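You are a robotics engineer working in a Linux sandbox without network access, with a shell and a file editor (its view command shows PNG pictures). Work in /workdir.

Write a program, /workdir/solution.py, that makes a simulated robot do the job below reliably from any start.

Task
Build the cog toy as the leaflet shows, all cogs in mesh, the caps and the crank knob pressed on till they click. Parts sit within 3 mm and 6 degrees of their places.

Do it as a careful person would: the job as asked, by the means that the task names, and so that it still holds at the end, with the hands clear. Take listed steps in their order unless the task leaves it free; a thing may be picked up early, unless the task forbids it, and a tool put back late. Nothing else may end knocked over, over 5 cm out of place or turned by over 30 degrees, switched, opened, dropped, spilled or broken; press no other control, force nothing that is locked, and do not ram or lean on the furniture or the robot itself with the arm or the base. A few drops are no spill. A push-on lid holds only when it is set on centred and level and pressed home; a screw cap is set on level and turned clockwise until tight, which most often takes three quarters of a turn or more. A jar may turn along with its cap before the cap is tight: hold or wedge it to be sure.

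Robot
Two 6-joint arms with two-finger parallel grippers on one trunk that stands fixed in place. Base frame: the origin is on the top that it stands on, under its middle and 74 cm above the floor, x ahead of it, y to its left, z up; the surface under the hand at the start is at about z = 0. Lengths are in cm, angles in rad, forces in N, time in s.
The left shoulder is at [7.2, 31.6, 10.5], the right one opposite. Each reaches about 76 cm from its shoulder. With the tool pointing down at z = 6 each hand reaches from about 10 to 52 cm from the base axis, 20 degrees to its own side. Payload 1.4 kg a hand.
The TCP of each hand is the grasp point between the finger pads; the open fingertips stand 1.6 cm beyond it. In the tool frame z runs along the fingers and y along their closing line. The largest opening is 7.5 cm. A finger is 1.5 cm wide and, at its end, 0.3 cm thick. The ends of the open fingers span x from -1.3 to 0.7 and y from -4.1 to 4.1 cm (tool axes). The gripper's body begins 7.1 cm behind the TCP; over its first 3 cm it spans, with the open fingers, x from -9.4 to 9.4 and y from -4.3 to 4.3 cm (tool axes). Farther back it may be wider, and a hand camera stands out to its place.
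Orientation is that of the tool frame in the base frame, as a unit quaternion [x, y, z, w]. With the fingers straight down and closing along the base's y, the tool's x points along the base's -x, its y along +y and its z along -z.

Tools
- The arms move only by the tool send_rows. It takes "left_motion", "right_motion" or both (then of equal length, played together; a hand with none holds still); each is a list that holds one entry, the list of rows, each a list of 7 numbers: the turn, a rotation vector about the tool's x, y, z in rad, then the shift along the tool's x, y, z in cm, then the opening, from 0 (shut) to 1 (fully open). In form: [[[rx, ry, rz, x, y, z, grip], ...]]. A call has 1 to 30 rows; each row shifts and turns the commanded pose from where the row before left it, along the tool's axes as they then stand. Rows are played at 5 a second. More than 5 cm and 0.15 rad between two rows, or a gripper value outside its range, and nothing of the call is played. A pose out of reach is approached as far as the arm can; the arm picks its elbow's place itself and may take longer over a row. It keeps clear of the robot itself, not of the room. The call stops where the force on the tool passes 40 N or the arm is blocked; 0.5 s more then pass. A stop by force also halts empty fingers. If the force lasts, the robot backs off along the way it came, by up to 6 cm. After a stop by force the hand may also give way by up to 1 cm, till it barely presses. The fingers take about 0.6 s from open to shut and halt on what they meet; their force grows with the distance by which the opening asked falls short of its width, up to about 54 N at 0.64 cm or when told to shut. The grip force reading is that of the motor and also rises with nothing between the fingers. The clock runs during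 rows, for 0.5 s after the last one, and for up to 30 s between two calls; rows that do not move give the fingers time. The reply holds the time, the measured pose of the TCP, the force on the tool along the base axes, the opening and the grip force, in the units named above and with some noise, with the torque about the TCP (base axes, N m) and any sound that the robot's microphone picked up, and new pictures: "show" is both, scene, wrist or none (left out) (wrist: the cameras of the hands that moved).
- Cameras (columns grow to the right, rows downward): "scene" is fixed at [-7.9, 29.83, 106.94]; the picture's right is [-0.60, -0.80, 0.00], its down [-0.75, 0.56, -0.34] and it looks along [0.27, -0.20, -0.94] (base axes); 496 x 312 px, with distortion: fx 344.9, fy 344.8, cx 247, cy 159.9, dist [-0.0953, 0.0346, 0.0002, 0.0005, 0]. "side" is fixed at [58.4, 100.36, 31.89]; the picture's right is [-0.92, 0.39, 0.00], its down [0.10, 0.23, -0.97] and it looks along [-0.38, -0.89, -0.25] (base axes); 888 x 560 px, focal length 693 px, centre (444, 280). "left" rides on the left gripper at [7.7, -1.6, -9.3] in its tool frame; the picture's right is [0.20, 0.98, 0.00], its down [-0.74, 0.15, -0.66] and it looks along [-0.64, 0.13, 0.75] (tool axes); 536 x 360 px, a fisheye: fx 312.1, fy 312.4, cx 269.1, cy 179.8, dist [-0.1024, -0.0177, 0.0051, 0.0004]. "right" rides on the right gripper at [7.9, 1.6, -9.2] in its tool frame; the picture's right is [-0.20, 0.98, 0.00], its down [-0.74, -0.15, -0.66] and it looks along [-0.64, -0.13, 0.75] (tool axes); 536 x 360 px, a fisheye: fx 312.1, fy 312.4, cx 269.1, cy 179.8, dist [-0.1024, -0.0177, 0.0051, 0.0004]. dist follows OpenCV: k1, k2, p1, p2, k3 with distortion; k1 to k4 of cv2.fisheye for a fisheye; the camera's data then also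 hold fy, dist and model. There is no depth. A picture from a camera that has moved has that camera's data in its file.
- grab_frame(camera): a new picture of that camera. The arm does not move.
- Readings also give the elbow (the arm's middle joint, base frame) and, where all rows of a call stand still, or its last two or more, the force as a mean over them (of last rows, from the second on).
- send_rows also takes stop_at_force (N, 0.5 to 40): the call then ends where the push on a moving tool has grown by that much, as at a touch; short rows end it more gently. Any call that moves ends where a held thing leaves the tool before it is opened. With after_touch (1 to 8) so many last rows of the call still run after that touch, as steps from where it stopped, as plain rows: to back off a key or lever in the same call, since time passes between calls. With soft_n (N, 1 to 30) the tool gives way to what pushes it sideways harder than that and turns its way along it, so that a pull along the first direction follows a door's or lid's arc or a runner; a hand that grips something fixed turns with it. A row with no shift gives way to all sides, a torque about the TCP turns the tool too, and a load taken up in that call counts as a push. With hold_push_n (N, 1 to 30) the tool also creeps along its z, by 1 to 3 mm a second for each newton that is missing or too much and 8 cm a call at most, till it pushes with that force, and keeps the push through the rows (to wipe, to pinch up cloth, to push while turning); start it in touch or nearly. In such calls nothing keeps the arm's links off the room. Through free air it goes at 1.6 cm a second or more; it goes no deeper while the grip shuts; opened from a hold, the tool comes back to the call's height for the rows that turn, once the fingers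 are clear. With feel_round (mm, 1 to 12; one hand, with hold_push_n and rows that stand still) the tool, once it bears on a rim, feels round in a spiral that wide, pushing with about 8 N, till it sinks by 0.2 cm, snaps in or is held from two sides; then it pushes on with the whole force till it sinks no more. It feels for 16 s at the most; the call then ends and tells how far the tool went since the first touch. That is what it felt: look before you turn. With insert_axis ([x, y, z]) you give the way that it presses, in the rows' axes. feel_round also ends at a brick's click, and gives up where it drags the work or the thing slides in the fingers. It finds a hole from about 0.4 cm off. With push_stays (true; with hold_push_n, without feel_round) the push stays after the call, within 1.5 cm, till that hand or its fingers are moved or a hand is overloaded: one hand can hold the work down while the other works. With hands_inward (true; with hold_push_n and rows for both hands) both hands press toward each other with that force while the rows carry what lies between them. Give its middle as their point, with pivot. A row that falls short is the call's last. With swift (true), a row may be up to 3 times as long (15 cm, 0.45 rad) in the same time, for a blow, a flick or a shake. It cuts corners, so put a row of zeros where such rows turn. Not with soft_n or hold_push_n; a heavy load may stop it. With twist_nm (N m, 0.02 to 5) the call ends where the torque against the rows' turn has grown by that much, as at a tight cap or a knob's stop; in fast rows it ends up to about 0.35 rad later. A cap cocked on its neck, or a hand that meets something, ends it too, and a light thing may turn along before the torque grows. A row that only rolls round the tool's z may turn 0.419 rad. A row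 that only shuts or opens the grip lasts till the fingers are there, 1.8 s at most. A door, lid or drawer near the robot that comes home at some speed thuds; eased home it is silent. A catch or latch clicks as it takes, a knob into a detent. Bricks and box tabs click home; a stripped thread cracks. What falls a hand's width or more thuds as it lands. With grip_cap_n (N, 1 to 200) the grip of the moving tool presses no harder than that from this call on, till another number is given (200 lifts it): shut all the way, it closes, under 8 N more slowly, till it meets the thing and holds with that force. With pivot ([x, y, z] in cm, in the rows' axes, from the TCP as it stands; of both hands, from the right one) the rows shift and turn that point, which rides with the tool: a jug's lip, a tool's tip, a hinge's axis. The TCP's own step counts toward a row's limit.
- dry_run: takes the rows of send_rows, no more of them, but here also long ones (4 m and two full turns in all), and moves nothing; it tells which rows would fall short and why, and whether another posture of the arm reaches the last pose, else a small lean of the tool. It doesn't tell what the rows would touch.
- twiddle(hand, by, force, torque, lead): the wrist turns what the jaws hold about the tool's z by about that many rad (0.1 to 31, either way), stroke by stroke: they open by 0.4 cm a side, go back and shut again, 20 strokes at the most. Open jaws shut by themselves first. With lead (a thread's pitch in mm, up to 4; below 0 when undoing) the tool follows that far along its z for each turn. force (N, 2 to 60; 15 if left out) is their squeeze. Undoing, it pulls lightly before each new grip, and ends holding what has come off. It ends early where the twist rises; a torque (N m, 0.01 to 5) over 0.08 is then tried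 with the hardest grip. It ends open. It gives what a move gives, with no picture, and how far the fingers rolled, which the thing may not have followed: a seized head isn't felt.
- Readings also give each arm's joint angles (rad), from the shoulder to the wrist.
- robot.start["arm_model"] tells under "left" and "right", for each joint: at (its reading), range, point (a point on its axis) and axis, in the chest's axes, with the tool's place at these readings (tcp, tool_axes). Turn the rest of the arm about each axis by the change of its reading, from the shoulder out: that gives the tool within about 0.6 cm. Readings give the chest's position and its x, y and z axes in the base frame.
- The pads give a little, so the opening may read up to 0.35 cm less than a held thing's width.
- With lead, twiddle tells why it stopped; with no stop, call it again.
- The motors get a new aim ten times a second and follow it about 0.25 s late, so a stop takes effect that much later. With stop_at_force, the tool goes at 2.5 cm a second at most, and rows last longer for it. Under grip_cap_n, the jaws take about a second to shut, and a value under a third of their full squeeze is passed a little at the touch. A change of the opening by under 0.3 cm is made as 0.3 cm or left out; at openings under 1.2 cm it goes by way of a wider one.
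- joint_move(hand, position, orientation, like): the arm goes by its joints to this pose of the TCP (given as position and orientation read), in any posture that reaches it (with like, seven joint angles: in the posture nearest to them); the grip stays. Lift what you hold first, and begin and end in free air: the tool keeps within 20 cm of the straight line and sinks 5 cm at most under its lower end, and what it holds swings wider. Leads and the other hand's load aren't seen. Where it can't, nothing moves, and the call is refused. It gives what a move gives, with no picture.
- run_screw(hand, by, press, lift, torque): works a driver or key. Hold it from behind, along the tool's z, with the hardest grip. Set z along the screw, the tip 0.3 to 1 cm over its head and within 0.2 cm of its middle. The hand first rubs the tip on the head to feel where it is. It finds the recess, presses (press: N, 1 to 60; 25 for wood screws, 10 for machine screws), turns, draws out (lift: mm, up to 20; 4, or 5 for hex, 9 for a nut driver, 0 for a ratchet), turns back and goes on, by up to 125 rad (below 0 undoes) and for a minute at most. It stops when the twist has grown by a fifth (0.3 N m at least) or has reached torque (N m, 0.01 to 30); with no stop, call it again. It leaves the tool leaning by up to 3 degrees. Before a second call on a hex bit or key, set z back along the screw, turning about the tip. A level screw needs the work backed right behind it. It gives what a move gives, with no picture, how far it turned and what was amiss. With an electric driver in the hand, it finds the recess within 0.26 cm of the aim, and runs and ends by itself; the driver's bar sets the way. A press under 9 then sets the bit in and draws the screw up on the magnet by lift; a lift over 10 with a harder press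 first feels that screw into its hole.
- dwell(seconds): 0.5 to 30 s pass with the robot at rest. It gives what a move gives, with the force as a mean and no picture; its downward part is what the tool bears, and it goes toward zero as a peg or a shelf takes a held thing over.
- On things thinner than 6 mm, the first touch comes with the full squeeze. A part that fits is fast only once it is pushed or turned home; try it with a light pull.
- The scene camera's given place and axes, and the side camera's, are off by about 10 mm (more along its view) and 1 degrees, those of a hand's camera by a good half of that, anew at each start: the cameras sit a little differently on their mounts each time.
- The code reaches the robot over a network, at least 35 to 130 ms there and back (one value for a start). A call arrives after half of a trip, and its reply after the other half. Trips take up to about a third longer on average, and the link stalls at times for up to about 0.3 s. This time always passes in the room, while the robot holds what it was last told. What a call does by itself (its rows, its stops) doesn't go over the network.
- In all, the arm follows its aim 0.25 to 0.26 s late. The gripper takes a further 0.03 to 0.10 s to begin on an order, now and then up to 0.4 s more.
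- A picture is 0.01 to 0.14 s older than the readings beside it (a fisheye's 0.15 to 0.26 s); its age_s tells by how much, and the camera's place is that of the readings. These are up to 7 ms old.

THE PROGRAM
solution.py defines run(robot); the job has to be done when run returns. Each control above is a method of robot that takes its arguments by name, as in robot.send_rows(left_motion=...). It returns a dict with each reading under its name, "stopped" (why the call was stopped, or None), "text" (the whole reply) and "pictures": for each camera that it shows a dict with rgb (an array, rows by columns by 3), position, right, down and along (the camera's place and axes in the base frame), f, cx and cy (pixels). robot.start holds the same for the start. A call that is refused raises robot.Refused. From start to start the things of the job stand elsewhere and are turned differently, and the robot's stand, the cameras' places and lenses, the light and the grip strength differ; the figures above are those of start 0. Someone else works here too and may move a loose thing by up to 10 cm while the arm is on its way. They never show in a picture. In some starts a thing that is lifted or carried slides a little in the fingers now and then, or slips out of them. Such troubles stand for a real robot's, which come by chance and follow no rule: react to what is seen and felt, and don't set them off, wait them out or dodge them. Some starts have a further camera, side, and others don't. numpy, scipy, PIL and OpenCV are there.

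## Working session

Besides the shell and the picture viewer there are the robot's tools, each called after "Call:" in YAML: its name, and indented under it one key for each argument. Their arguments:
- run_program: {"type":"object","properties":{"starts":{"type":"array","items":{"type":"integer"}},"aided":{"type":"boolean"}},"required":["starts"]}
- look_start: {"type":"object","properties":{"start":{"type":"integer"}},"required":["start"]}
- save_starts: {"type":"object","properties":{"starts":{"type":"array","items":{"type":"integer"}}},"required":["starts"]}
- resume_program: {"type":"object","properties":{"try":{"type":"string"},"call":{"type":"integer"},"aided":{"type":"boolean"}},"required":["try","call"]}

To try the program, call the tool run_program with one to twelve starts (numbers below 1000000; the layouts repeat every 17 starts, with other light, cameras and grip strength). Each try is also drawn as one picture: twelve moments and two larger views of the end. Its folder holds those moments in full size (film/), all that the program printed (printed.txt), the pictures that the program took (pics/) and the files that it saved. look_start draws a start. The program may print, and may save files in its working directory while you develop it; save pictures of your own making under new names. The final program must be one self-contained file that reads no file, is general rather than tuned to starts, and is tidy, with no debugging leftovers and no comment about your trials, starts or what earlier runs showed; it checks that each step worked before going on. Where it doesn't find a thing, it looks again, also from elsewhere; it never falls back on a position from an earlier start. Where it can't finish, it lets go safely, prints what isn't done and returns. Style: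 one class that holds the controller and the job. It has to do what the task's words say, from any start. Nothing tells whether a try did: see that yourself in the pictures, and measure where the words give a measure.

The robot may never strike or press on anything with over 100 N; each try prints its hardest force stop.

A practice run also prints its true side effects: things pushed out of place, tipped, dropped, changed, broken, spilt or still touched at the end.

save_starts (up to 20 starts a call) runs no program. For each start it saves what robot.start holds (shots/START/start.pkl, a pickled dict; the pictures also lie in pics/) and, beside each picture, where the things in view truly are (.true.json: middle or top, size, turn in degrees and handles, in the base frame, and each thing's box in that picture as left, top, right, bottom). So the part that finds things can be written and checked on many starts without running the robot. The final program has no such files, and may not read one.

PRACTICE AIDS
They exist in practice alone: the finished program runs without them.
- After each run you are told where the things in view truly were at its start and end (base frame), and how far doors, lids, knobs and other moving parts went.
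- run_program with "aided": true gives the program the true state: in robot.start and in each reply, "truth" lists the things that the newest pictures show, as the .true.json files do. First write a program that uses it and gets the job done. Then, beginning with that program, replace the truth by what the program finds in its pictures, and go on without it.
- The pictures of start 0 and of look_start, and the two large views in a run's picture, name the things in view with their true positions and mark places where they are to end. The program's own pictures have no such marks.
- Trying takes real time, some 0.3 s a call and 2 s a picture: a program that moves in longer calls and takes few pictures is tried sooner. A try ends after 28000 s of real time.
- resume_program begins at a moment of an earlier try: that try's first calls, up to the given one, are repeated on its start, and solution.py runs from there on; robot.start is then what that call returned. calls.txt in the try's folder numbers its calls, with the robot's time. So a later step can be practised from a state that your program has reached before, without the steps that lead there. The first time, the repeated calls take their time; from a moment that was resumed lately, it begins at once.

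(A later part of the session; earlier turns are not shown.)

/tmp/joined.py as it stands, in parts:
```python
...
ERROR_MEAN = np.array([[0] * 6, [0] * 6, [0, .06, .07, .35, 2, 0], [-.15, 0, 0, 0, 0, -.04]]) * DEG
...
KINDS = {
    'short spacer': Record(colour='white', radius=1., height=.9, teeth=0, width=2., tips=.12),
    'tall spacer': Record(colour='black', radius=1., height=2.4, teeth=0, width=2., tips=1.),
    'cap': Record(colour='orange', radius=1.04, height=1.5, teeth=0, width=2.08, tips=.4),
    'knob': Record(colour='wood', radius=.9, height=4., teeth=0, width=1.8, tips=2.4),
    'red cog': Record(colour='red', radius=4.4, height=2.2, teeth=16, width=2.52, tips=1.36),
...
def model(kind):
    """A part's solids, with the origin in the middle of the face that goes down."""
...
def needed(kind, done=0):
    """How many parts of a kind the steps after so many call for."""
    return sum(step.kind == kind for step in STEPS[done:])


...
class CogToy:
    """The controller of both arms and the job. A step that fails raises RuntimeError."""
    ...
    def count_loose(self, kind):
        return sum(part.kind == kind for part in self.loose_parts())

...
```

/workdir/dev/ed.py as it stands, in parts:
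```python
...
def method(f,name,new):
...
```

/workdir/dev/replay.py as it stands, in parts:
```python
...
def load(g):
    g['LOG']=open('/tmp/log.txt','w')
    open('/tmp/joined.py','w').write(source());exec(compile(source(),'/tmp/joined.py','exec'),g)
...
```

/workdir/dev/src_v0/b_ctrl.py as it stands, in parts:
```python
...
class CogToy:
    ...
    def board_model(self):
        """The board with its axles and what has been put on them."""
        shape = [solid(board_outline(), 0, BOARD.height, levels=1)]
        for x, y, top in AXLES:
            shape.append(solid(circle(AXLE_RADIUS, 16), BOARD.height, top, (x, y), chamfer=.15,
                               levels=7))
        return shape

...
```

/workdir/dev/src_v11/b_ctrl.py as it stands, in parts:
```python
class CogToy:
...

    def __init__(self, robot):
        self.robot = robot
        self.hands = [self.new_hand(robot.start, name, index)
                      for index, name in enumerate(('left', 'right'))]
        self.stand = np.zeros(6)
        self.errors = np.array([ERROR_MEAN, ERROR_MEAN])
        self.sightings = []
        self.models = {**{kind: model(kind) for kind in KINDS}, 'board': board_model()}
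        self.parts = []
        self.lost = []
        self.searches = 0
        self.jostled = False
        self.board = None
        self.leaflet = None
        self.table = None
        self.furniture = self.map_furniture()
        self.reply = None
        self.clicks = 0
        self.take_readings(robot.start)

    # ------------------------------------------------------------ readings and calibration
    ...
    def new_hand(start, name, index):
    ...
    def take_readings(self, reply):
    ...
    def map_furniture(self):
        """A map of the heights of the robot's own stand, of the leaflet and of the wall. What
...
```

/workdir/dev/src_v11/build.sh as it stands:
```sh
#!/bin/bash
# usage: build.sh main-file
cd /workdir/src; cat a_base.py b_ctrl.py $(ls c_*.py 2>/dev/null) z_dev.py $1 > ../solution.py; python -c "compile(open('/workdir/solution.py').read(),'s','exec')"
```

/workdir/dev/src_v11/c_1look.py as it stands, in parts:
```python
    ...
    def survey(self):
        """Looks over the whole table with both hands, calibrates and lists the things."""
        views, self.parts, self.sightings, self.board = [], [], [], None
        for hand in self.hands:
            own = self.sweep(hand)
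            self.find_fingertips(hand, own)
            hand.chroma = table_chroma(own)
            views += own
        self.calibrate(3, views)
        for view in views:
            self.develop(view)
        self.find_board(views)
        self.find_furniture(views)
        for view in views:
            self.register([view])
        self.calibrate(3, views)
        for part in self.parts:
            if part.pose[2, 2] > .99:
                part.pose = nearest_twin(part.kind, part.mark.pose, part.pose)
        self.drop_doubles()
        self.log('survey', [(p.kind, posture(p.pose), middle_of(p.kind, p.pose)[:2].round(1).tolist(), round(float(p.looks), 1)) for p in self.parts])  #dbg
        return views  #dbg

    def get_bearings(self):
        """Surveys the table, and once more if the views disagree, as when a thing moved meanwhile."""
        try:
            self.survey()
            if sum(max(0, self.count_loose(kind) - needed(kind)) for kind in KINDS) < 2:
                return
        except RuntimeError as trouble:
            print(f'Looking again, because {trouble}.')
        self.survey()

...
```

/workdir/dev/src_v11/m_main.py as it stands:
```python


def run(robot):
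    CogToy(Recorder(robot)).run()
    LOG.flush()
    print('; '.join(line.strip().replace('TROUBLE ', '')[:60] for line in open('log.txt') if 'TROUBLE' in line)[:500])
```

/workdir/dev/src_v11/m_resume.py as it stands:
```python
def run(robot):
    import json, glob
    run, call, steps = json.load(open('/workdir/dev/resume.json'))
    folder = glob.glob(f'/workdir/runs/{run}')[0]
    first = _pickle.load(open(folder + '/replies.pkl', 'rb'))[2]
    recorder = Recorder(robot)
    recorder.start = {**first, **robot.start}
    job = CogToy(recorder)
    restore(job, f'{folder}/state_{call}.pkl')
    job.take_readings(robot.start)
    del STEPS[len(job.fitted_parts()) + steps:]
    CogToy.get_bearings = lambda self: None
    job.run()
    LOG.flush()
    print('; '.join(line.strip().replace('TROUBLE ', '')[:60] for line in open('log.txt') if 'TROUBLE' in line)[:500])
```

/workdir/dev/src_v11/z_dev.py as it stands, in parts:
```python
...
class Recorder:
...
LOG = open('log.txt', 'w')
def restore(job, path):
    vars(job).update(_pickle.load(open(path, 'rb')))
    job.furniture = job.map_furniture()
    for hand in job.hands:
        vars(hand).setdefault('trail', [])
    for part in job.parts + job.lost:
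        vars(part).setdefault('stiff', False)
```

```bash
cd /workdir; python - <<'P'
import sys;sys.path.insert(0,'/workdir/dev');from ed import *
method(B,'__init__','''    def __init__(self, robot):
        self.robot = robot
        self.hands = [self.new_hand(robot.start, name, index)
                      for index, name in enumerate(('left', 'right'))]
        self.models = {**{kind: model(kind) for kind in KINDS}, 'board': board_model()}
        self.searches = 0
        self.jostled = False
        self.reply = None
        self.clicks = 0
        self.start_afresh()
        self.take_readings(robot.start)

    def start_afresh(self):
        """Sets all that is measured back to what is known beforehand."""
        self.stand = np.zeros(6)
        self.errors = np.array([ERROR_MEAN, ERROR_MEAN])
        self.sightings, self.parts, self.lost = [], [], []
        self.board = self.leaflet = self.table = None
        self.furniture = self.map_furniture()
''')
sub(L,"""        views, self.parts, self.sightings, self.board = [], [], [], None
""","""        self.start_afresh()
        views = []
""")
method(L,'get_bearings','''    def views_agree(self):
        """Whether both hands have seen some parts at the same places, and hardly any part has
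        vanished, is missing or is too many."""
        shared = sum(len({each.index for each in self.sightings if each.mark is part.mark}) == 2
                     for part in self.parts)
        amiss = len(self.lost) + sum(abs(self.count_loose(kind) - needed(kind)) for kind in KINDS)
        return shared >= 2 and amiss < 2

    def get_bearings(self):
        """Surveys the table, and once more if the views disagree, as when a thing moved meanwhile."""
        try:
            self.survey()
            if self.views_agree():
                return
        except RuntimeError as trouble:
            print(f'Looking again, because {trouble}.')
        self.survey()
''')
P
sed -n 1,36p src/b_ctrl.py | tail -14; grep -n "def views_of" -B3 -A26 src/c_1look.py | cut -c1-125; src/build.sh m_main.py
```

```text
        self.board = self.leaflet = self.table = None
        self.furniture = self.map_furniture()

    # ------------------------------------------------------------ readings and calibration

    @staticmethod
    def new_hand(start, name, index):
        arm, side = start['arm_model'][name], 1 if name == 'right' else -1
        signs = np.array([side, 1, 1, 1, side, side])
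        return Record(name=name, index=index, side=side, signs=signs,
                      foot=np.add(arm['point'][0], start['chest position']) * (1, 1, 0),
                      limits=np.sort((np.array(arm['range'])[JOINTS].T - JOINT_ZERO) * signs, 0),
                      angles=None, play=np.zeros(6), grip=1., chroma=None,
                      mount=None, tips=None, held=None, tried=[], trail=[])
471-            print(f'Looking again, because {trouble}.')
472-        self.survey()
473-
474:    def views_of(self, spot, count, aside=.35):
475-        """Views of a spot from several sides, taken as they are asked for. With the hand less far
476-        aside, the spot shows beyond what it holds."""
477-        yaw, tilt, back = (each.ravel() for each in np.meshgrid(
478-            np.arange(12) * np.pi / 6, np.array([0, 15, 30, 45]) * DEG, (10, 14, 19)))
479-        tools = pose(spot) @ about('z', yaw) @ about('y', np.pi - tilt) @ pose(np.outer(back, (aside, 0, -1)))
480-        hands = [hand for hand in self.hands if hand.held] or self.hands
481-        costs = np.array([self.effort(hand, tools, -1.5, self.heights(), FULL_OPENING, hand.held)
482-                          for hand in hands]) + (tilt / (25 * DEG)) ** 2 + np.abs(back - 14) / 8
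483-        for _ in range(count):
484-            which, best = np.unravel_index(costs.argmin(), costs.shape)
485-            if not np.isfinite(costs.min()):
486-                return
487-            costs += 6 * (np.abs(wrap(yaw - yaw[best])) < 1.2)
488-            costs[1 - which:2 - which] += 1
489-            hand = hands[which]
490-            hand.grip = 0. if hand.held else 1.
491-            self.park(self.hands[1 - hand.index])
492-            try:
493-                self.travel(hand, tools[best], still=3, show='wrist')
494-            except RuntimeError:
495-                continue
496-            yield self.look(hand)
```

```bash
cd /workdir; ls; ls src dev | head -80; cat dev/sum.sh; cat src/final.sh; grep -n "start_afresh\|views_agree" -n src/*.py
```

```text
dev
pics
runs
shots
solution.py
src
start0
v
dev:
__pycache__
ba.pkl
ba.py
ba2.py
ba3.pkl
ba3.py
base.py
c1.py
cmd.pkl
dl.sh
ed.py
eng.py
final_v11.py
harvest.py
hs.py
hv
k1.py
k2.py
k3.py
kin.py
lg.sh
replay.py
resume.json
show.py
src_v0
src_v1
src_v10
src_v11
src_v2
src_v3
src_v4
src_v5
src_v6
src_v7
src_v8
src_v9
st.py
sum.sh
t1.py
t2.pkl
t2.py
t3.py
t_arm.py
t_ball.py
t_ball2.py
t_cal.py
t_cls.py
t_cmd.py
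t_cov.py
t_end.py
t_ext.py
t_far.py
t_flip.py
t_g.py
t_h0.py
t_h1.py
t_h2.py
t_h3.py
t_h4.py
t_id.py
t_id2.py
t_inv.py
t_inv2.py
t_k.py
t_k1.py
t_map.py
t_mat.py
t_mc.py
t_mv.py
t_near.py
t_oth.py
t_out.py
t_out2.py
t_out3.py
t_out4.py
t_out5.py
t_out6.py
t_p2.py
#!/bin/bash
# sum.sh runprefix: low starts of travels, weakest fits
cd /workdir/runs; for d in $1_*; do echo -n "$d low:"; awk '$2=="travel" && $NF<-0.1 {printf " %s(%s)", $1, $NF}' $d/log.txt; echo -n " | weak:"; awk '($2=="board"&&$3<.62)||($2=="held"&&$3<.6){printf " %s %s %s,", $1,$2,$3}' $d/log.txt; echo -n " | felt $(grep -c ' felt ' $d/log.txt) search $(grep -c '== search' $d/log.txt) surveys $(grep -c ' survey ' $d/log.txt)"; echo; done
#!/bin/bash
# writes the tidy program to $1 (default: ../solution.py)
cd /workdir/src; out=${1:-/workdir/solution.py}
cat a_base.py b_ctrl.py c_1look.py c_2job.py | grep -v '#dbg' | cat -s > /tmp/stripped.py
python - "$out" <<'P'
import re,sys
a=open('/workdir/src/a_base.py').read()+open('/workdir/src/b_ctrl.py').read()+open('/workdir/src/c_1look.py').read()+open('/workdir/src/c_2job.py').read()
t='\n'.join(l for l in a.split('\n') if '#dbg' not in l)
t=re.sub(r'\n\n\n+(?=    )','\n\n',t)
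t=re.sub(r'\n{4,}','\n\n\n',t).rstrip('\n')+'\n\n\ndef run(robot):\n    CogToy(robot).run()\n'
compile(t,'s','exec');open(sys.argv[1],'w').write(t)
P
src/b_ctrl.py:15:        self.start_afresh()
src/b_ctrl.py:18:    def start_afresh(self):
src/c_1look.py:434:        self.start_afresh()
src/c_1look.py:456:    def views_agree(self):
src/c_1look.py:468:            if self.views_agree():
```

```bash
cd /workdir; sed -n 1,60p src/b_ctrl.py; sed -n 380,520p src/c_1look.py; cat src/m_main.py; cat src/build.sh
```

```text
class CogToy:
    """The controller of both arms and the job. A step that fails raises RuntimeError."""

    def __init__(self, robot):
        self.robot = robot
        self.hands = [self.new_hand(robot.start, name, index)
                      for index, name in enumerate(('left', 'right'))]
        self.models = {**{kind: model(kind) for kind in KINDS}, 'board': board_model()}
        self.searches = 0
        self.jostled = False
        self.reply = None
        self.clicks = 0
        self.start_afresh()
        self.take_readings(robot.start)

    def start_afresh(self):
        """Sets all that is measured back to what is known beforehand."""
        self.stand = np.zeros(6)
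        self.errors = np.array([ERROR_MEAN, ERROR_MEAN])
        self.sightings, self.parts, self.lost = [], [], []
        self.board = self.leaflet = self.table = None
        self.furniture = self.map_furniture()

    # ------------------------------------------------------------ readings and calibration

    @staticmethod
    def new_hand(start, name, index):
        arm, side = start['arm_model'][name], 1 if name == 'right' else -1
        signs = np.array([side, 1, 1, 1, side, side])
        return Record(name=name, index=index, side=side, signs=signs,
                      foot=np.add(arm['point'][0], start['chest position']) * (1, 1, 0),
                      limits=np.sort((np.array(arm['range'])[JOINTS].T - JOINT_ZERO) * signs, 0),
                      angles=None, play=np.zeros(6), grip=1., chroma=None,
                      mount=None, tips=None, held=None, tried=[], trail=[])

    def take_readings(self, reply):
        self.reply = reply
        heard = str(reply.get('heard'))
        # A pop is a thing that has come off; the click with which it goes back does not count.
        self.clicks += ('snap' in heard or 'click' in heard) - ('pop' in heard)
        for hand in self.hands:
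            angles = (np.array(reply[hand.name + '_joint angles'])[JOINTS] - JOINT_ZERO) * hand.signs
            if hand.angles is not None:
                hand.play = (hand.play + (angles - hand.angles) / .003).clip(-1, 1)
            turn = Rotation.from_quat(reply[hand.name + '_orientation']).as_rotvec()
            hand.angles, hand.reading = angles, pose(reply[hand.name + '_position'], turn)
            hand.opening = reply[hand.name + '_opening']
            if hand.held:
                hand.held.pose = self.tool(hand) @ hand.held.in_hand

    def bend(self, index, torques, play):
        """How far the joints truly stand from their readings."""
        errors = self.errors[index]
        return errors[..., 0, :] + errors[..., 2, :] * torques + errors[..., 3, :] * play

    def true_pose(self, hand, angles, play=0):
        angles = angles + self.bend(hand.index, gravity_torques(angles), play)
        return pose(self.stand[:3], self.stand[3:]) @ forward(hand.foot, angles)
    def register(self, views, lost=None):
        """Updates the list of loose parts from these views, the best fit having the last word.
        One kind may be looked for anywhere."""
        for part, view in product(self.loose_parts(), views):
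            middle = middle_of(part.kind, part.pose)
            pixels = pixels_of(view, middle + np.c_[circle(.5, 8), np.zeros(8)])
            if lookup(shows(view, 'table'), pixels).all() and norm(middle - view.camera[:3, 3]) < 35:
                self.log('  gone', part.kind, middle)  #dbg
                self.forget(part)
        for kind in dict.fromkeys(step.kind for step in STEPS[len(self.fitted_parts()):]):
            fits = []
            for view in views:
                witnesses = [other for other in views if other is not view] if kind == lost else None
                fits += [(self.identify(view, kind, ray, witnesses), view)
                         for ray in self.blobs(view, kind, kind == lost)]
            for found, view in sorted((each for each in fits if each[0]), key=lambda each: each[0].score):
                part = self.part_at(kind, found.pose)
                part.mark = None if kind == lost else part.mark
                self.take_sighting(view, part, found)
                if kind == lost:  #dbg
                    self.log('  seen', middle_of(kind, found.pose), posture(found.pose), found.odd, round(found.support, 2), round(found.score, 2))  #dbg

    def drop_doubles(self):
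        """Of two loose parts at one place, the less often seen is a mistake."""
        kept = []
        for part in sorted(self.loose_parts(), key=lambda part: -part.looks):
            if any(norm(middle_of(part.kind, part.pose) - middle_of(other.kind, other.pose))
                   < max(1.5, KINDS[other.kind].radius, KINDS[part.kind].radius) for other in kept):
                self.log('  double', part.kind, part.pose[:3, 3], part.looks)  #dbg
                self.parts = [other for other in self.parts if other is not part]
            else:
                kept.append(part)

    def part_at(self, kind, frame):
        """The loose part at this pose: a known one, or a new one."""
        middle = middle_of(kind, frame)
        for part in self.loose_parts():
            if part.kind == kind and norm(middle_of(kind, part.pose) - middle) < 1.9:
                return part
        self.log('  new', kind, middle, posture(frame))  #dbg
        return self.add_part(kind, frame)

    def sweep(self, hand):
        """Views that show the hand's half of the table."""
        views, hand.grip = [], 1.
        for stance in SURVEY:
            with suppress(RuntimeError):
                self.travel(hand, self.stance(hand, *stance), not views, still=2, show='wrist')
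                views.append(self.snapshot(hand))
        self.park(hand)
        return views

    def survey(self):
        """Looks over the whole table with both hands, calibrates and lists the things."""
        self.start_afresh()
        views = []
        for hand in self.hands:
            own = self.sweep(hand)
            self.find_fingertips(hand, own)
            hand.chroma = table_chroma(own)
            views += own
        self.calibrate(3, views)
        for view in views:
            self.develop(view)
        self.find_board(views)
        self.find_furniture(views)
        for view in views:
            self.register([view])
        self.calibrate(3, views)
        for part in self.parts:
            if part.pose[2, 2] > .99:
                part.pose = nearest_twin(part.kind, part.mark.pose, part.pose)
        self.drop_doubles()
        self.log('survey', [(p.kind, posture(p.pose), middle_of(p.kind, p.pose)[:2].round(1).tolist(), round(float(p.looks), 1)) for p in self.parts])  #dbg
        return views  #dbg

    def views_agree(self):
        """Whether both hands have seen some parts at the same places, and hardly any part has
        vanished, is missing or is too many."""
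        shared = sum(len({each.index for each in self.sightings if each.mark is part.mark}) == 2
                     for part in self.parts)
        amiss = len(self.lost) + sum(abs(self.count_loose(kind) - needed(kind)) for kind in KINDS)
        return shared >= 2 and amiss < 2

    def get_bearings(self):
        """Surveys the table, and once more if the views disagree, as when a thing moved meanwhile."""
        try:
            self.survey()
            if self.views_agree():
                return
        except RuntimeError as trouble:
            print(f'Looking again, because {trouble}.')
        self.survey()

    def views_of(self, spot, count, aside=.35):
        """Views of a spot from several sides, taken as they are asked for. With the hand less far
        aside, the spot shows beyond what it holds."""
        yaw, tilt, back = (each.ravel() for each in np.meshgrid(
            np.arange(12) * np.pi / 6, np.array([0, 15, 30, 45]) * DEG, (10, 14, 19)))
        tools = pose(spot) @ about('z', yaw) @ about('y', np.pi - tilt) @ pose(np.outer(back, (aside, 0, -1)))
        hands = [hand for hand in self.hands if hand.held] or self.hands
        costs = np.array([self.effort(hand, tools, -1.5, self.heights(), FULL_OPENING, hand.held)
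                          for hand in hands]) + (tilt / (25 * DEG)) ** 2 + np.abs(back - 14) / 8
        for _ in range(count):
            which, best = np.unravel_index(costs.argmin(), costs.shape)
            if not np.isfinite(costs.min()):
                return
            costs += 6 * (np.abs(wrap(yaw - yaw[best])) < 1.2)
            costs[1 - which:2 - which] += 1
            hand = hands[which]
            hand.grip = 0. if hand.held else 1.
            self.park(self.hands[1 - hand.index])
            try:
                self.travel(hand, tools[best], still=3, show='wrist')
            except RuntimeError:
                continue
            yield self.look(hand)


def run(robot):
    CogToy(Recorder(robot)).run()
    LOG.flush()
    print('; '.join(line.strip().replace('TROUBLE ', '')[:60] for line in open('log.txt') if 'TROUBLE' in line)[:500])
#!/bin/bash
# usage: build.sh main-file
cd /workdir/src; cat a_base.py b_ctrl.py $(ls c_*.py 2>/dev/null) z_dev.py $1 > ../solution.py; python -c "compile(open('/workdir/solution.py').read(),'s','exec')"
```

```bash
cd /workdir; cp -r src dev/src_v12; src/build.sh m_main.py; python -c "import ast;ast.parse(open('solution.py').read())"; wc -l solution.py
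```

```text
2249 solution.py
```

Call:
run_program:
  starts: [6007,6010,1011,6004]
  aided: true

```text
start 6007: the program ran to its end; ended at 670 s after 434 calls; force stops 0; side effects: none; picture: runs/044_start6007/film.png
truly, at the start (base frame, cm): cog board middle [37.0, -15.9, 3.7], turned -45.0 degrees; red cog middle [66.0, -43.9, 1.1], turned 162.0 degrees; tall spacer middle [44.6, -1.2, 1.2], turned -92.0 degrees; yellow cog middle [12.4, -6.3, 1.4], turned 157.0 degrees; short spacer middle [7.6, 7.2, 0.5], turned 19.0 degrees; green cog middle [55.4, -50.9, 1.1], turned 169.0 degrees; short spacer middle [21.8, 6.6, 0.5], turned -47.0 degrees; blue cog middle [15.2, 23.6, 1.1], turned -148.0 degrees; short spacer middle [42.7, -49.0, 0.5], turned 161.0 degrees; purple cog middle [40.9, -38.9, 1.1], turned 60.0 degrees; short spacer middle [58.6, -31.1, 0.5], turned -82.0 degrees; axle cap middle [37.6, 5.1, 0.8], turned -7.0 degrees; axle cap middle [37.0, 15.2, 0.8], turned -63.0 degrees; axle cap middle [28.5, 12.0, 0.8], turned -48.0 degrees; axle cap middle [67.5, -24.6, 0.8], turned -83.0 degrees; axle cap middle [52.4, -26.0, 0.8], turned 124.0 degrees
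truly, at the end (base frame, cm): cog board middle [37.0, -15.9, 3.7], turned -45.0 degrees; red cog middle [31.4, -9.1, 5.5], turned -132.0 degrees; tall spacer middle [31.3, -9.2, 3.2], turned 165.0 degrees; yellow cog middle [33.4, -14.8, 4.3], turned 124.0 degrees; short spacer middle [40.5, -19.7, 2.5], turned 33.0 degrees; green cog middle [39.5, -14.2, 4.0], turned 1.0 degrees; short spacer middle [33.4, -14.8, 2.5], turned -94.0 degrees; blue cog middle [40.5, -19.8, 4.0], turned -132.0 degrees; short spacer middle [39.5, -14.2, 2.5], turned -154.0 degrees; purple cog middle [46.0, -21.0, 4.0], turned 76.0 degrees; short spacer middle [45.9, -21.0, 2.5], turned -98.0 degrees; axle cap middle [31.3, -9.1, 7.4], turned -113.0 degrees; axle cap middle [40.5, -19.8, 5.9], turned -79.0 degrees; axle cap middle [33.4, -14.8, 6.4], turned 176.0 degrees; axle cap middle [45.9, -21.0, 5.9], turned 7.0 degrees; axle cap middle [39.5, -14.3, 5.9], turned 167.0 degrees
The cog toy is built.
205 the purple cog was not where it had been

start 6010: the program ran to its end; ended at 536 s after 370 calls; force stops 0; side effects: none; picture: runs/044_start6010/film.png
truly, at the start (base frame, cm): cog board middle [27.5, -3.9, 3.7], turned -87.0 degrees; red cog middle [32.7, -39.2, 1.1], turned 104.0 degrees; tall spacer middle [16.7, 33.6, 1.2], turned -10.0 degrees; yellow cog middle [37.9, 39.1, 1.4], turned 72.0 degrees; short spacer middle [4.5, 13.2, 0.5], turned -36.0 degrees; green cog middle [9.9, -13.4, 1.1], turned -93.0 degrees; short spacer middle [16.6, 23.3, 0.5], turned 51.0 degrees; blue cog middle [52.0, 31.0, 1.1], turned 118.0 degrees; short spacer middle [41.8, 4.5, 0.5], turned 29.0 degrees; purple cog middle [36.4, -24.4, 1.1], turned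 -158.0 degrees; short spacer middle [21.3, -42.8, 0.5], turned -12.0 degrees; axle cap middle [27.3, 16.6, 0.8], turned 179.0 degrees; axle cap middle [34.9, 14.6, 0.8], turned -74.0 degrees; axle cap middle [42.9, -6.9, 0.8], turned -154.0 degrees; axle cap middle [41.0, -15.9, 0.8], turned 56.0 degrees; axle cap middle [11.7, -21.1, 0.8], turned 131.0 degrees
truly, at the end (base frame, cm): cog board middle [27.5, -3.9, 3.7], turned -87.0 degrees; red cog middle [27.9, 4.9, 5.5], turned -174.0 degrees; tall spacer middle [27.8, 5.0, 3.2], turned -26.0 degrees; yellow cog middle [25.6, -0.7, 4.3], turned -10.0 degrees; green cog middle [30.4, -4.4, 4.0], turned -58.0 degrees; short spacer middle [30.6, -13.7, 2.5], turned 124.0 degrees; blue cog middle [27.4, -9.1, 4.0], turned -71.0 degrees; purple cog middle [30.5, -13.7, 4.0], turned -126.0 degrees; short spacer middle [25.6, -0.6, 2.5], turned 107.0 degrees; axle cap middle [27.9, 5.0, 7.4], turned -135.0 degrees; axle cap middle [27.4, -9.1, 5.9], turned -118.0 degrees; axle cap middle [30.4, -4.4, 5.9], turned 147.0 degrees; axle cap middle [25.6, -0.7, 6.4], turned 132.0 degrees; axle cap middle [30.6, -13.7, 5.9], turned 147.0 degrees; crank knob middle [25.2, 4.6, 7.6], turned -70.0 degrees
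The cog toy is built.

start 1011: the program ran to its end; ended at 680 s after 420 calls; force stops 0; side effects: none; picture: runs/044_start1011/film.png
truly, at the start (base frame, cm): cog board middle [29.3, -8.5, 3.7], turned -91.0 degrees; red cog middle [30.7, -31.0, 1.1], turned -89.0 degrees; tall spacer middle [37.7, 12.4, 1.2], turned -70.0 degrees; yellow cog middle [22.2, 14.6, 1.4], turned -79.0 degrees; short spacer middle [46.0, 9.2, 0.5], turned 131.0 degrees; green cog middle [40.4, -45.2, 1.1], turned 23.0 degrees; short spacer middle [39.2, 20.8, 0.5], turned -136.0 degrees; blue cog middle [26.7, 29.8, 1.1], turned 63.0 degrees; short spacer middle [39.7, -28.3, 0.5], turned -37.0 degrees; purple cog middle [47.6, -28.1, 1.1], turned 119.0 degrees; short spacer middle [20.0, -29.8, 0.5], turned -110.0 degrees; axle cap middle [8.2, 0.5, 0.8], turned -146.0 degrees; axle cap middle [47.6, 19.0, 0.8], turned -53.0 degrees; axle cap middle [17.5, 7.1, 0.8], turned -85.0 degrees; axle cap middle [42.1, -38.1, 0.8], turned -83.0 degrees; axle cap middle [43.2, -18.9, 0.8], turned 153.0 degrees
truly, at the end (base frame, cm): cog board middle [29.3, -8.5, 3.7], turned -91.0 degrees; red cog middle [30.3, 0.2, 5.5], turned 108.0 degrees; tall spacer middle [30.4, 0.3, 3.2], turned 4.0 degrees; yellow cog middle [27.7, -5.2, 4.3], turned 40.0 degrees; short spacer middle [31.8, -18.4, 2.5], turned 55.0 degrees; green cog middle [32.2, -9.1, 4.0], turned 79.0 degrees; short spacer middle [28.9, -13.7, 2.5], turned 11.0 degrees; blue cog middle [28.9, -13.7, 4.0], turned 48.0 degrees; short spacer middle [27.7, -5.2, 2.5], turned 23.0 degrees; purple cog middle [31.7, -18.5, 4.0], turned 46.0 degrees; short spacer middle [32.2, -9.2, 2.5],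 turned -37.0 degrees; axle cap middle [31.7, -18.5, 5.9], turned -26.0 degrees; axle cap middle [28.9, -13.7, 5.9], turned -69.0 degrees; axle cap middle [30.3, 0.3, 7.4], turned 18.0 degrees; axle cap middle [27.6, -5.1, 6.4], turned -8.0 degrees; axle cap middle [32.2, -9.2, 5.9], turned -177.0 degrees
The cog toy is built.
238 the red cog was not where it had been; 374 there is no room to put the knob down

start 6004: the program ran to its end; ended at 526 s after 363 calls; force stops 0; side effects: none; picture: runs/044_start6004/film.png
truly, at the start (base frame, cm): cog board middle [28.8, 19.7, 3.7], turned -88.0 degrees; red cog middle [18.7, -3.3, 1.1], turned -100.0 degrees; tall spacer middle [19.6, 48.5, 1.2], turned 132.0 degrees; yellow cog middle [44.8, 30.1, 1.4], turned 127.0 degrees; short spacer middle [36.7, 58.8, 0.5], turned 144.0 degrees; green cog middle [12.6, -16.7, 1.1], turned 49.0 degrees; short spacer middle [37.5, 52.6, 0.5], turned 180.0 degrees; blue cog middle [8.0, 44.8, 1.1], turned -14.0 degrees; short spacer middle [39.4, -0.2, 0.5], turned 115.0 degrees; purple cog middle [51.3, -11.3, 1.1], turned -170.0 degrees; axle cap middle [44.9, 40.5, 0.8], turned 120.0 degrees; axle cap middle [8.8, 55.1, 0.8], turned -174.0 degrees; axle cap middle [25.8, 52.1, 0.8], turned 178.0 degrees; axle cap middle [29.4, -7.7, 0.8], turned -26.0 degrees; axle cap middle [40.9, 9.8, 0.8], turned 137.0 degrees; crank knob middle [46.5, 17.9, 0.9], turned 57.0 degrees
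truly, at the end (base frame, cm): cog board middle [28.0, 29.1, 3.7], turned -84.0 degrees; red cog middle [27.9, 37.9, 5.5], turned -14.0 degrees; tall spacer middle [27.9, 37.9, 3.2], turned 111.0 degrees; yellow cog middle [25.9, 32.2, 4.3], turned 79.0 degrees; short spacer middle [28.1, 23.9, 2.5], turned 14.0 degrees; green cog middle [30.9, 28.8, 4.0], turned -67.0 degrees; short spacer middle [31.0, 28.8, 2.5], turned 123.0 degrees; blue cog middle [28.2, 23.8, 4.0], turned -119.0 degrees; short spacer middle [31.6, 19.5, 2.5], turned 31.0 degrees; purple cog middle [31.6, 19.5, 4.0], turned -63.0 degrees; axle cap middle [28.2, 23.9, 5.9], turned 37.0 degrees; axle cap middle [27.9, 37.9, 7.4], turned 117.0 degrees; axle cap middle [25.9, 32.2, 6.4], turned 136.0 degrees; axle cap middle [31.6, 19.4, 5.9], turned -95.0 degrees; axle cap middle [30.9, 28.7, 5.9], turned 110.0 degrees; crank knob middle [30.6, 37.2, 7.6], turned -171.0 degrees
The cog toy is built.
```

```bash
cd /workdir; dev/sum.sh 044; ls runs | grep -E "^04[34]"; for d in runs/043_start6007 runs/044_start6007 runs/044_start6010 runs/044_start1011 runs/044_start6004; do echo $d; ls $d; done 2>/dev/null | head -40
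```

```text
044_start1011 low: | weak: | felt 2 search 1 surveys 1
044_start6004 low: | weak: | felt 0 search 0 surveys 1
044_start6007 low: 229(-0.12) | weak: | felt 0 search 0 surveys 1
044_start6010 low: | weak: | felt 0 search 0 surveys 1
043_start6001
043_start6004
043_start6007
043_start6010
043_start6013
043_start6016
044_start1011
044_start6004
044_start6007
044_start6010
runs/043_start6007
calls.txt
film
film.png
log.txt
pics
printed.txt
replies.pkl
solution.py
state_1039.pkl
state_1084.pkl
state_110.pkl
state_1129.pkl
state_113.pkl
state_1174.pkl
state_1219.pkl
state_123.pkl
state_1264.pkl
state_1309.pkl
state_132.pkl
state_1354.pkl
state_139.pkl
state_1399.pkl
state_144.pkl
state_1444.pkl
state_1489.pkl
state_152.pkl
state_1534.pkl
state_1579.pkl
state_158.pkl
state_1624.pkl
state_164.pkl
state_169.pkl
state_180.pkl
state_212.pkl
state_215.pkl
state_218.pkl
state_223.pkl
state_229.pkl
state_238.pkl
```

```bash
cd /workdir; cat src/m_resume.py; cat src/z_dev.py | head -90; cat dev/t_sv.py; sed -n 1,50p runs/043_start6007/calls.txt | cut -c1-100
```

```text
def run(robot):
    import json, glob
    run, call, steps = json.load(open('/workdir/dev/resume.json'))
    folder = glob.glob(f'/workdir/runs/{run}')[0]
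    first = _pickle.load(open(folder + '/replies.pkl', 'rb'))[2]
    recorder = Recorder(robot)
    recorder.start = {**first, **robot.start}
    job = CogToy(recorder)
    restore(job, f'{folder}/state_{call}.pkl')
    job.take_readings(robot.start)
    del STEPS[len(job.fitted_parts()) + steps:]
    CogToy.get_bearings = lambda self: None
    job.run()
    LOG.flush()
    print('; '.join(line.strip().replace('TROUBLE ', '')[:60] for line in open('log.txt') if 'TROUBLE' in line)[:500])


import pickle as _pickle, time as _time, traceback as _tb
np.set_printoptions(precision=2, suppress=True, linewidth=200)


class Recorder:
    def __init__(self, robot):
        self._robot, self.Refused, self.start = robot, robot.Refused, robot.start
        self._file = open('replies.pkl', 'wb')
        self.calls = 0
        self._dump('start', {}, robot.start)

    def _dump(self, name, args, reply):
        if isinstance(reply, dict):
            reply = dict(reply)
            reply['pictures'] = {k: {**p, 'rgb': cv2.imencode('.png', p['rgb'], [cv2.IMWRITE_PNG_COMPRESSION, 1])[1]}
                                 for k, p in (reply.get('pictures') or {}).items()}
        _pickle.dump((name, args, reply), self._file)
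        self._file.flush()

    def checkpoint(self, job):
        with open(f'state_{self.calls}.pkl', 'wb') as f:
            _pickle.dump({k: v for k, v in vars(job).items() if k not in ('robot', 'models', 'furniture', 'reply')}, f)

    def __getattr__(self, name):
        def call(**args):
            self.calls += 1
            try:
                reply = getattr(self._robot, name)(**args)
            except self.Refused as error:
                self._dump(name, args, str(error))
                raise
            self._dump(name, args, reply)
            return reply
        return call


LOG = open('log.txt', 'w')


def restore(job, path):
    vars(job).update(_pickle.load(open(path, 'rb')))
    job.furniture = job.map_furniture()
    for hand in job.hands:
        vars(hand).setdefault('trail', [])
    for part in job.parts + job.lost:
        vars(part).setdefault('stiff', False)
from st import *
import glob,os,re,sys
for d in sorted(glob.glob('/workdir/runs/*_start*')):
    run=os.path.basename(d)
    if int(run[:3]) not in (26,27,28,30,38,40,42,43) or not os.path.exists(d+'/log.txt'): continue
    calls=[int(l.split()[0]) for l in open(d+'/log.txt') if l.split()[1:2]==['survey']]
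    if not calls: continue
    s=pickle.load(open(f'{d}/state_{calls[-1]}.pkl','rb'))
    job=CogToy.__new__(CogToy);vars(job).update(s)
    marks=list({id(e.mark):e.mark for e in job.sightings}.values())
    terms=job.sighting_terms(marks)
    size=np.array([(t[2]**2).sum() for t in terms])
    prior=((job.stand/STAND_SPREAD)**2).sum()+(((job.errors-ERROR_MEAN)/ERROR_SPREAD)**2).sum()
    miss=sum(max(0,needed(k)-job.count_loose(k)) for k in KINDS);extra=sum(max(0,job.count_loose(k)-needed(k)) for k in KINDS)
    nb=[sum(e.mark is job.board and e.index==i for e in job.sightings) for i in (0,1)]
    shared=sum(len({e.index for e in job.sightings if e.mark is p.mark})==2 for p in job.parts)
    print(run,len(calls),'miss',miss,'extra',extra,'prior',round(prior),'n',len(size),'mean',round(size.mean(),1),'shared',shared,'lost',sum(' gone ' in l and int(l.split()[0])==calls[-1] for l in open(d+'/log.txt')))
1 0.2 s dry_run
2 5.6 s send_rows
3 5.8 s dry_run
4 8.0 s send_rows
5 8.1 s dry_run
6 10.0 s send_rows
7 10.1 s dry_run
8 12.2 s send_rows
9 12.3 s dry_run
10 13.7 s send_rows
11 13.9 s dry_run
12 15.7 s send_rows
13 15.8 s dry_run
14 20.3 s send_rows
15 20.4 s dry_run
16 22.4 s send_rows
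17 22.6 s dry_run
18 24.8 s send_rows
19 25.0 s dry_run
20 27.4 s send_rows
21 27.6 s dry_run
22 29.2 s send_rows
23 29.4 s dry_run
24 34.9 s send_rows
25 35.0 s dry_run
26 37.2 s send_rows
27 37.4 s dry_run
28 39.2 s send_rows
29 39.4 s dry_run
30 41.4 s send_rows
31 41.5 s dry_run
32 43.0 s send_rows
33 43.1 s dry_run
34 45.0 s send_rows
35 45.1 s dry_run
36 49.5 s send_rows
37 49.7 s dry_run
38 51.7 s send_rows
39 51.9 s dry_run
40 54.1 s send_rows
41 54.2 s dry_run
42 56.6 s send_rows
43 56.8 s dry_run
44 58.4 s send_rows
45 66.3 s dry_run
46 69.3 s send_rows
47 70.5 s send_rows
48 70.7 s dry_run
49 77.1 s send_rows
50 77.6 s dry_run
```

```bash
cd /workdir; ls runs/043_start6007 | grep -E "state_(4|5)[0-9]\.pkl"; grep -n " survey " runs/043_start6007/log.txt | cut -c1-200; cat > src/m_again.py <<'E'


def run(robot):
    import json, glob
    run, call, steps = json.load(open('/workdir/dev/resume.json'))
    folder = glob.glob(f'/workdir/runs/{run}')[0]
    first = _pickle.load(open(folder + '/replies.pkl', 'rb'))[2]
    recorder = Recorder(robot)
    recorder.start = {**first, **robot.start}
    job = CogToy(recorder)
    restore(job, f'{folder}/state_{call}.pkl')
    job.take_readings(robot.start)
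    real, done = job.survey, []
    def survey():
        if done:
            return real()
        done.append(1)
        print('agree', job.views_agree())
    job.survey = survey
    job.log = lambda *a: print(recorder.calls, *a, file=LOG, flush=True)
    recorder.checkpoint = lambda job: None
    job.run()
    LOG.flush()
    print('; '.join(line.strip().replace('TROUBLE ', '')[:60] for line in open('log.txt') if 'TROUBLE' in line)[:500])
E
grep -n "def log" -A8 src/*.py; echo '["043_start6007", 44, 99]' > dev/resume.json; src/build.sh m_again.py
```

```text
state_44.pkl
state_49.pkl
state_57.pkl
37:44 survey [('blue cog', 'upright', [14.8, 21.8], 2.8), ('cap', 'upright', [26.4, 8.5], 6.9), ('short spacer', 'upright', [19.1, 3.9], 4.5), ('short spacer', 'upright', [5.0, 6.4], 1.8), ('short spa
src/b_ctrl.py:367:    def log(self, *words):  #dbg
src/b_ctrl.py-368-        print(self.robot.calls, *words, file=LOG, flush=True)  #dbg
src/b_ctrl.py-369-
src/b_ctrl.py:370:    def log_reply(self, hand):  #dbg
src/b_ctrl.py-371-        extra = {k: v for k, v in self.reply.items() if not k.startswith(('left_', 'right_', 'chest', 'right joints', 'left joints', 'stopped in')) and k not in ('text', 'pictures', 'time', 'truth') and v}  #dbg
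src/b_ctrl.py-372-        if extra:  #dbg
src/b_ctrl.py-373-            self.log('  REPLY', extra, 'opening', hand.opening)  #dbg
```

Call:
resume_program:
  try: "043_start6007"
  call: 44
  aided: true

```text
start 6007: the program ran to its end; ended at 722 s after 423 calls; force stops 0; side effects: none; picture: runs/045_start6007/film.png
truly, at the start (base frame, cm): cog board middle [37.0, -15.9, 3.7], turned -45.0 degrees; red cog middle [66.0, -43.9, 1.1], turned 162.0 degrees; tall spacer middle [44.6, -1.2, 1.2], turned -92.0 degrees; yellow cog middle [12.4, -6.3, 1.4], turned 157.0 degrees; short spacer middle [7.6, 7.2, 0.5], turned 19.0 degrees; green cog middle [55.4, -50.9, 1.1], turned 169.0 degrees; short spacer middle [21.8, 6.6, 0.5], turned -47.0 degrees; blue cog middle [15.2, 23.6, 1.1], turned -148.0 degrees; short spacer middle [42.7, -49.0, 0.5], turned 161.0 degrees; purple cog middle [40.9, -38.9, 1.1], turned 60.0 degrees; short spacer middle [58.6, -31.1, 0.5], turned -82.0 degrees; axle cap middle [37.6, 5.1, 0.8], turned -7.0 degrees; axle cap middle [37.0, 15.2, 0.8], turned -63.0 degrees; axle cap middle [28.5, 12.0, 0.8], turned -48.0 degrees; axle cap middle [67.5, -24.6, 0.8], turned -83.0 degrees; axle cap middle [52.4, -26.0, 0.8], turned 124.0 degrees
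truly, at the end (base frame, cm): cog board middle [30.5, -17.5, 3.7], turned -45.0 degrees; red cog middle [24.9, -10.7, 5.5], turned -156.0 degrees; tall spacer middle [24.8, -10.7, 3.2], turned 161.0 degrees; yellow cog middle [26.9, -16.4, 4.3], turned 124.0 degrees; short spacer middle [34.0, -21.4, 2.5], turned 15.0 degrees; green cog middle [32.9, -15.9, 4.0], turned 180.0 degrees; short spacer middle [26.9, -16.4, 2.5], turned -93.0 degrees; blue cog middle [33.9, -21.4, 4.0], turned -162.0 degrees; short spacer middle [32.9, -15.8, 2.5], turned -171.0 degrees; purple cog middle [39.3, -22.6, 4.0], turned 77.0 degrees; short spacer middle [39.3, -22.6, 2.5], turned -118.0 degrees; axle cap middle [26.9, -16.4, 6.4], turned -127.0 degrees; axle cap middle [33.9, -21.4, 5.9], turned -94.0 degrees; axle cap middle [32.9, -15.9, 5.9], turned 176.0 degrees; axle cap middle [39.3, -22.6, 5.9], turned -69.0 degrees; axle cap middle [24.8, -10.7, 7.4], turned 61.0 degrees
agree False
The cog toy is built.
```

```bash
cd /workdir; src/final.sh; awk 'length>110' solution.py | wc -l; grep -c "dbg\|self\.log\|pickle\|open(" solution.py; wc -l solution.py; cp solution.py dev/final_v12.py; python dev/t_end.py 045; cat dev/t_end.py
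```

```text
0
0
2154 solution.py
import sys,glob,cv2,numpy as np
# crops the toy from each try's last scene picture
ims=[]
for d in sorted(sum((glob.glob(f'/workdir/runs/{p}*') for p in sys.argv[1:]),[])):
    im=cv2.imread(sorted(glob.glob(d+'/film/*.png'))[-1]).astype(np.float32)
    b,g,r=cv2.split(cv2.GaussianBlur(im,(0,0),1)+4)
    k=lambda m:cv2.GaussianBlur(m.astype(np.float32),(0,0),im.shape[1]/35)
    s=k((r/g>1.9)&(b/g>.8))*k((b/r>1.6)&(b/g>1.15))*k((g/b>1.7)&(r/g<1.5))
    y,x=np.unravel_index(s.argmax(),s.shape);w=int(im.shape[1]*.12)
    c=cv2.resize(cv2.getRectSubPix(im,(2*w,int(1.7*w)),(float(x),float(y))),(320,272),interpolation=cv2.INTER_CUBIC).clip(0,255).astype(np.uint8)
    cv2.putText(c,d.split('/')[-1],(4,14),0,.5,(0,255,255));ims.append(c)
n=5;ims+=[0*ims[0]]*(-len(ims)%n)
cv2.imwrite('/workdir/v/a.png',np.vstack([np.hstack(ims[i:i+n]) for i in range(0,len(ims),n)]))
```

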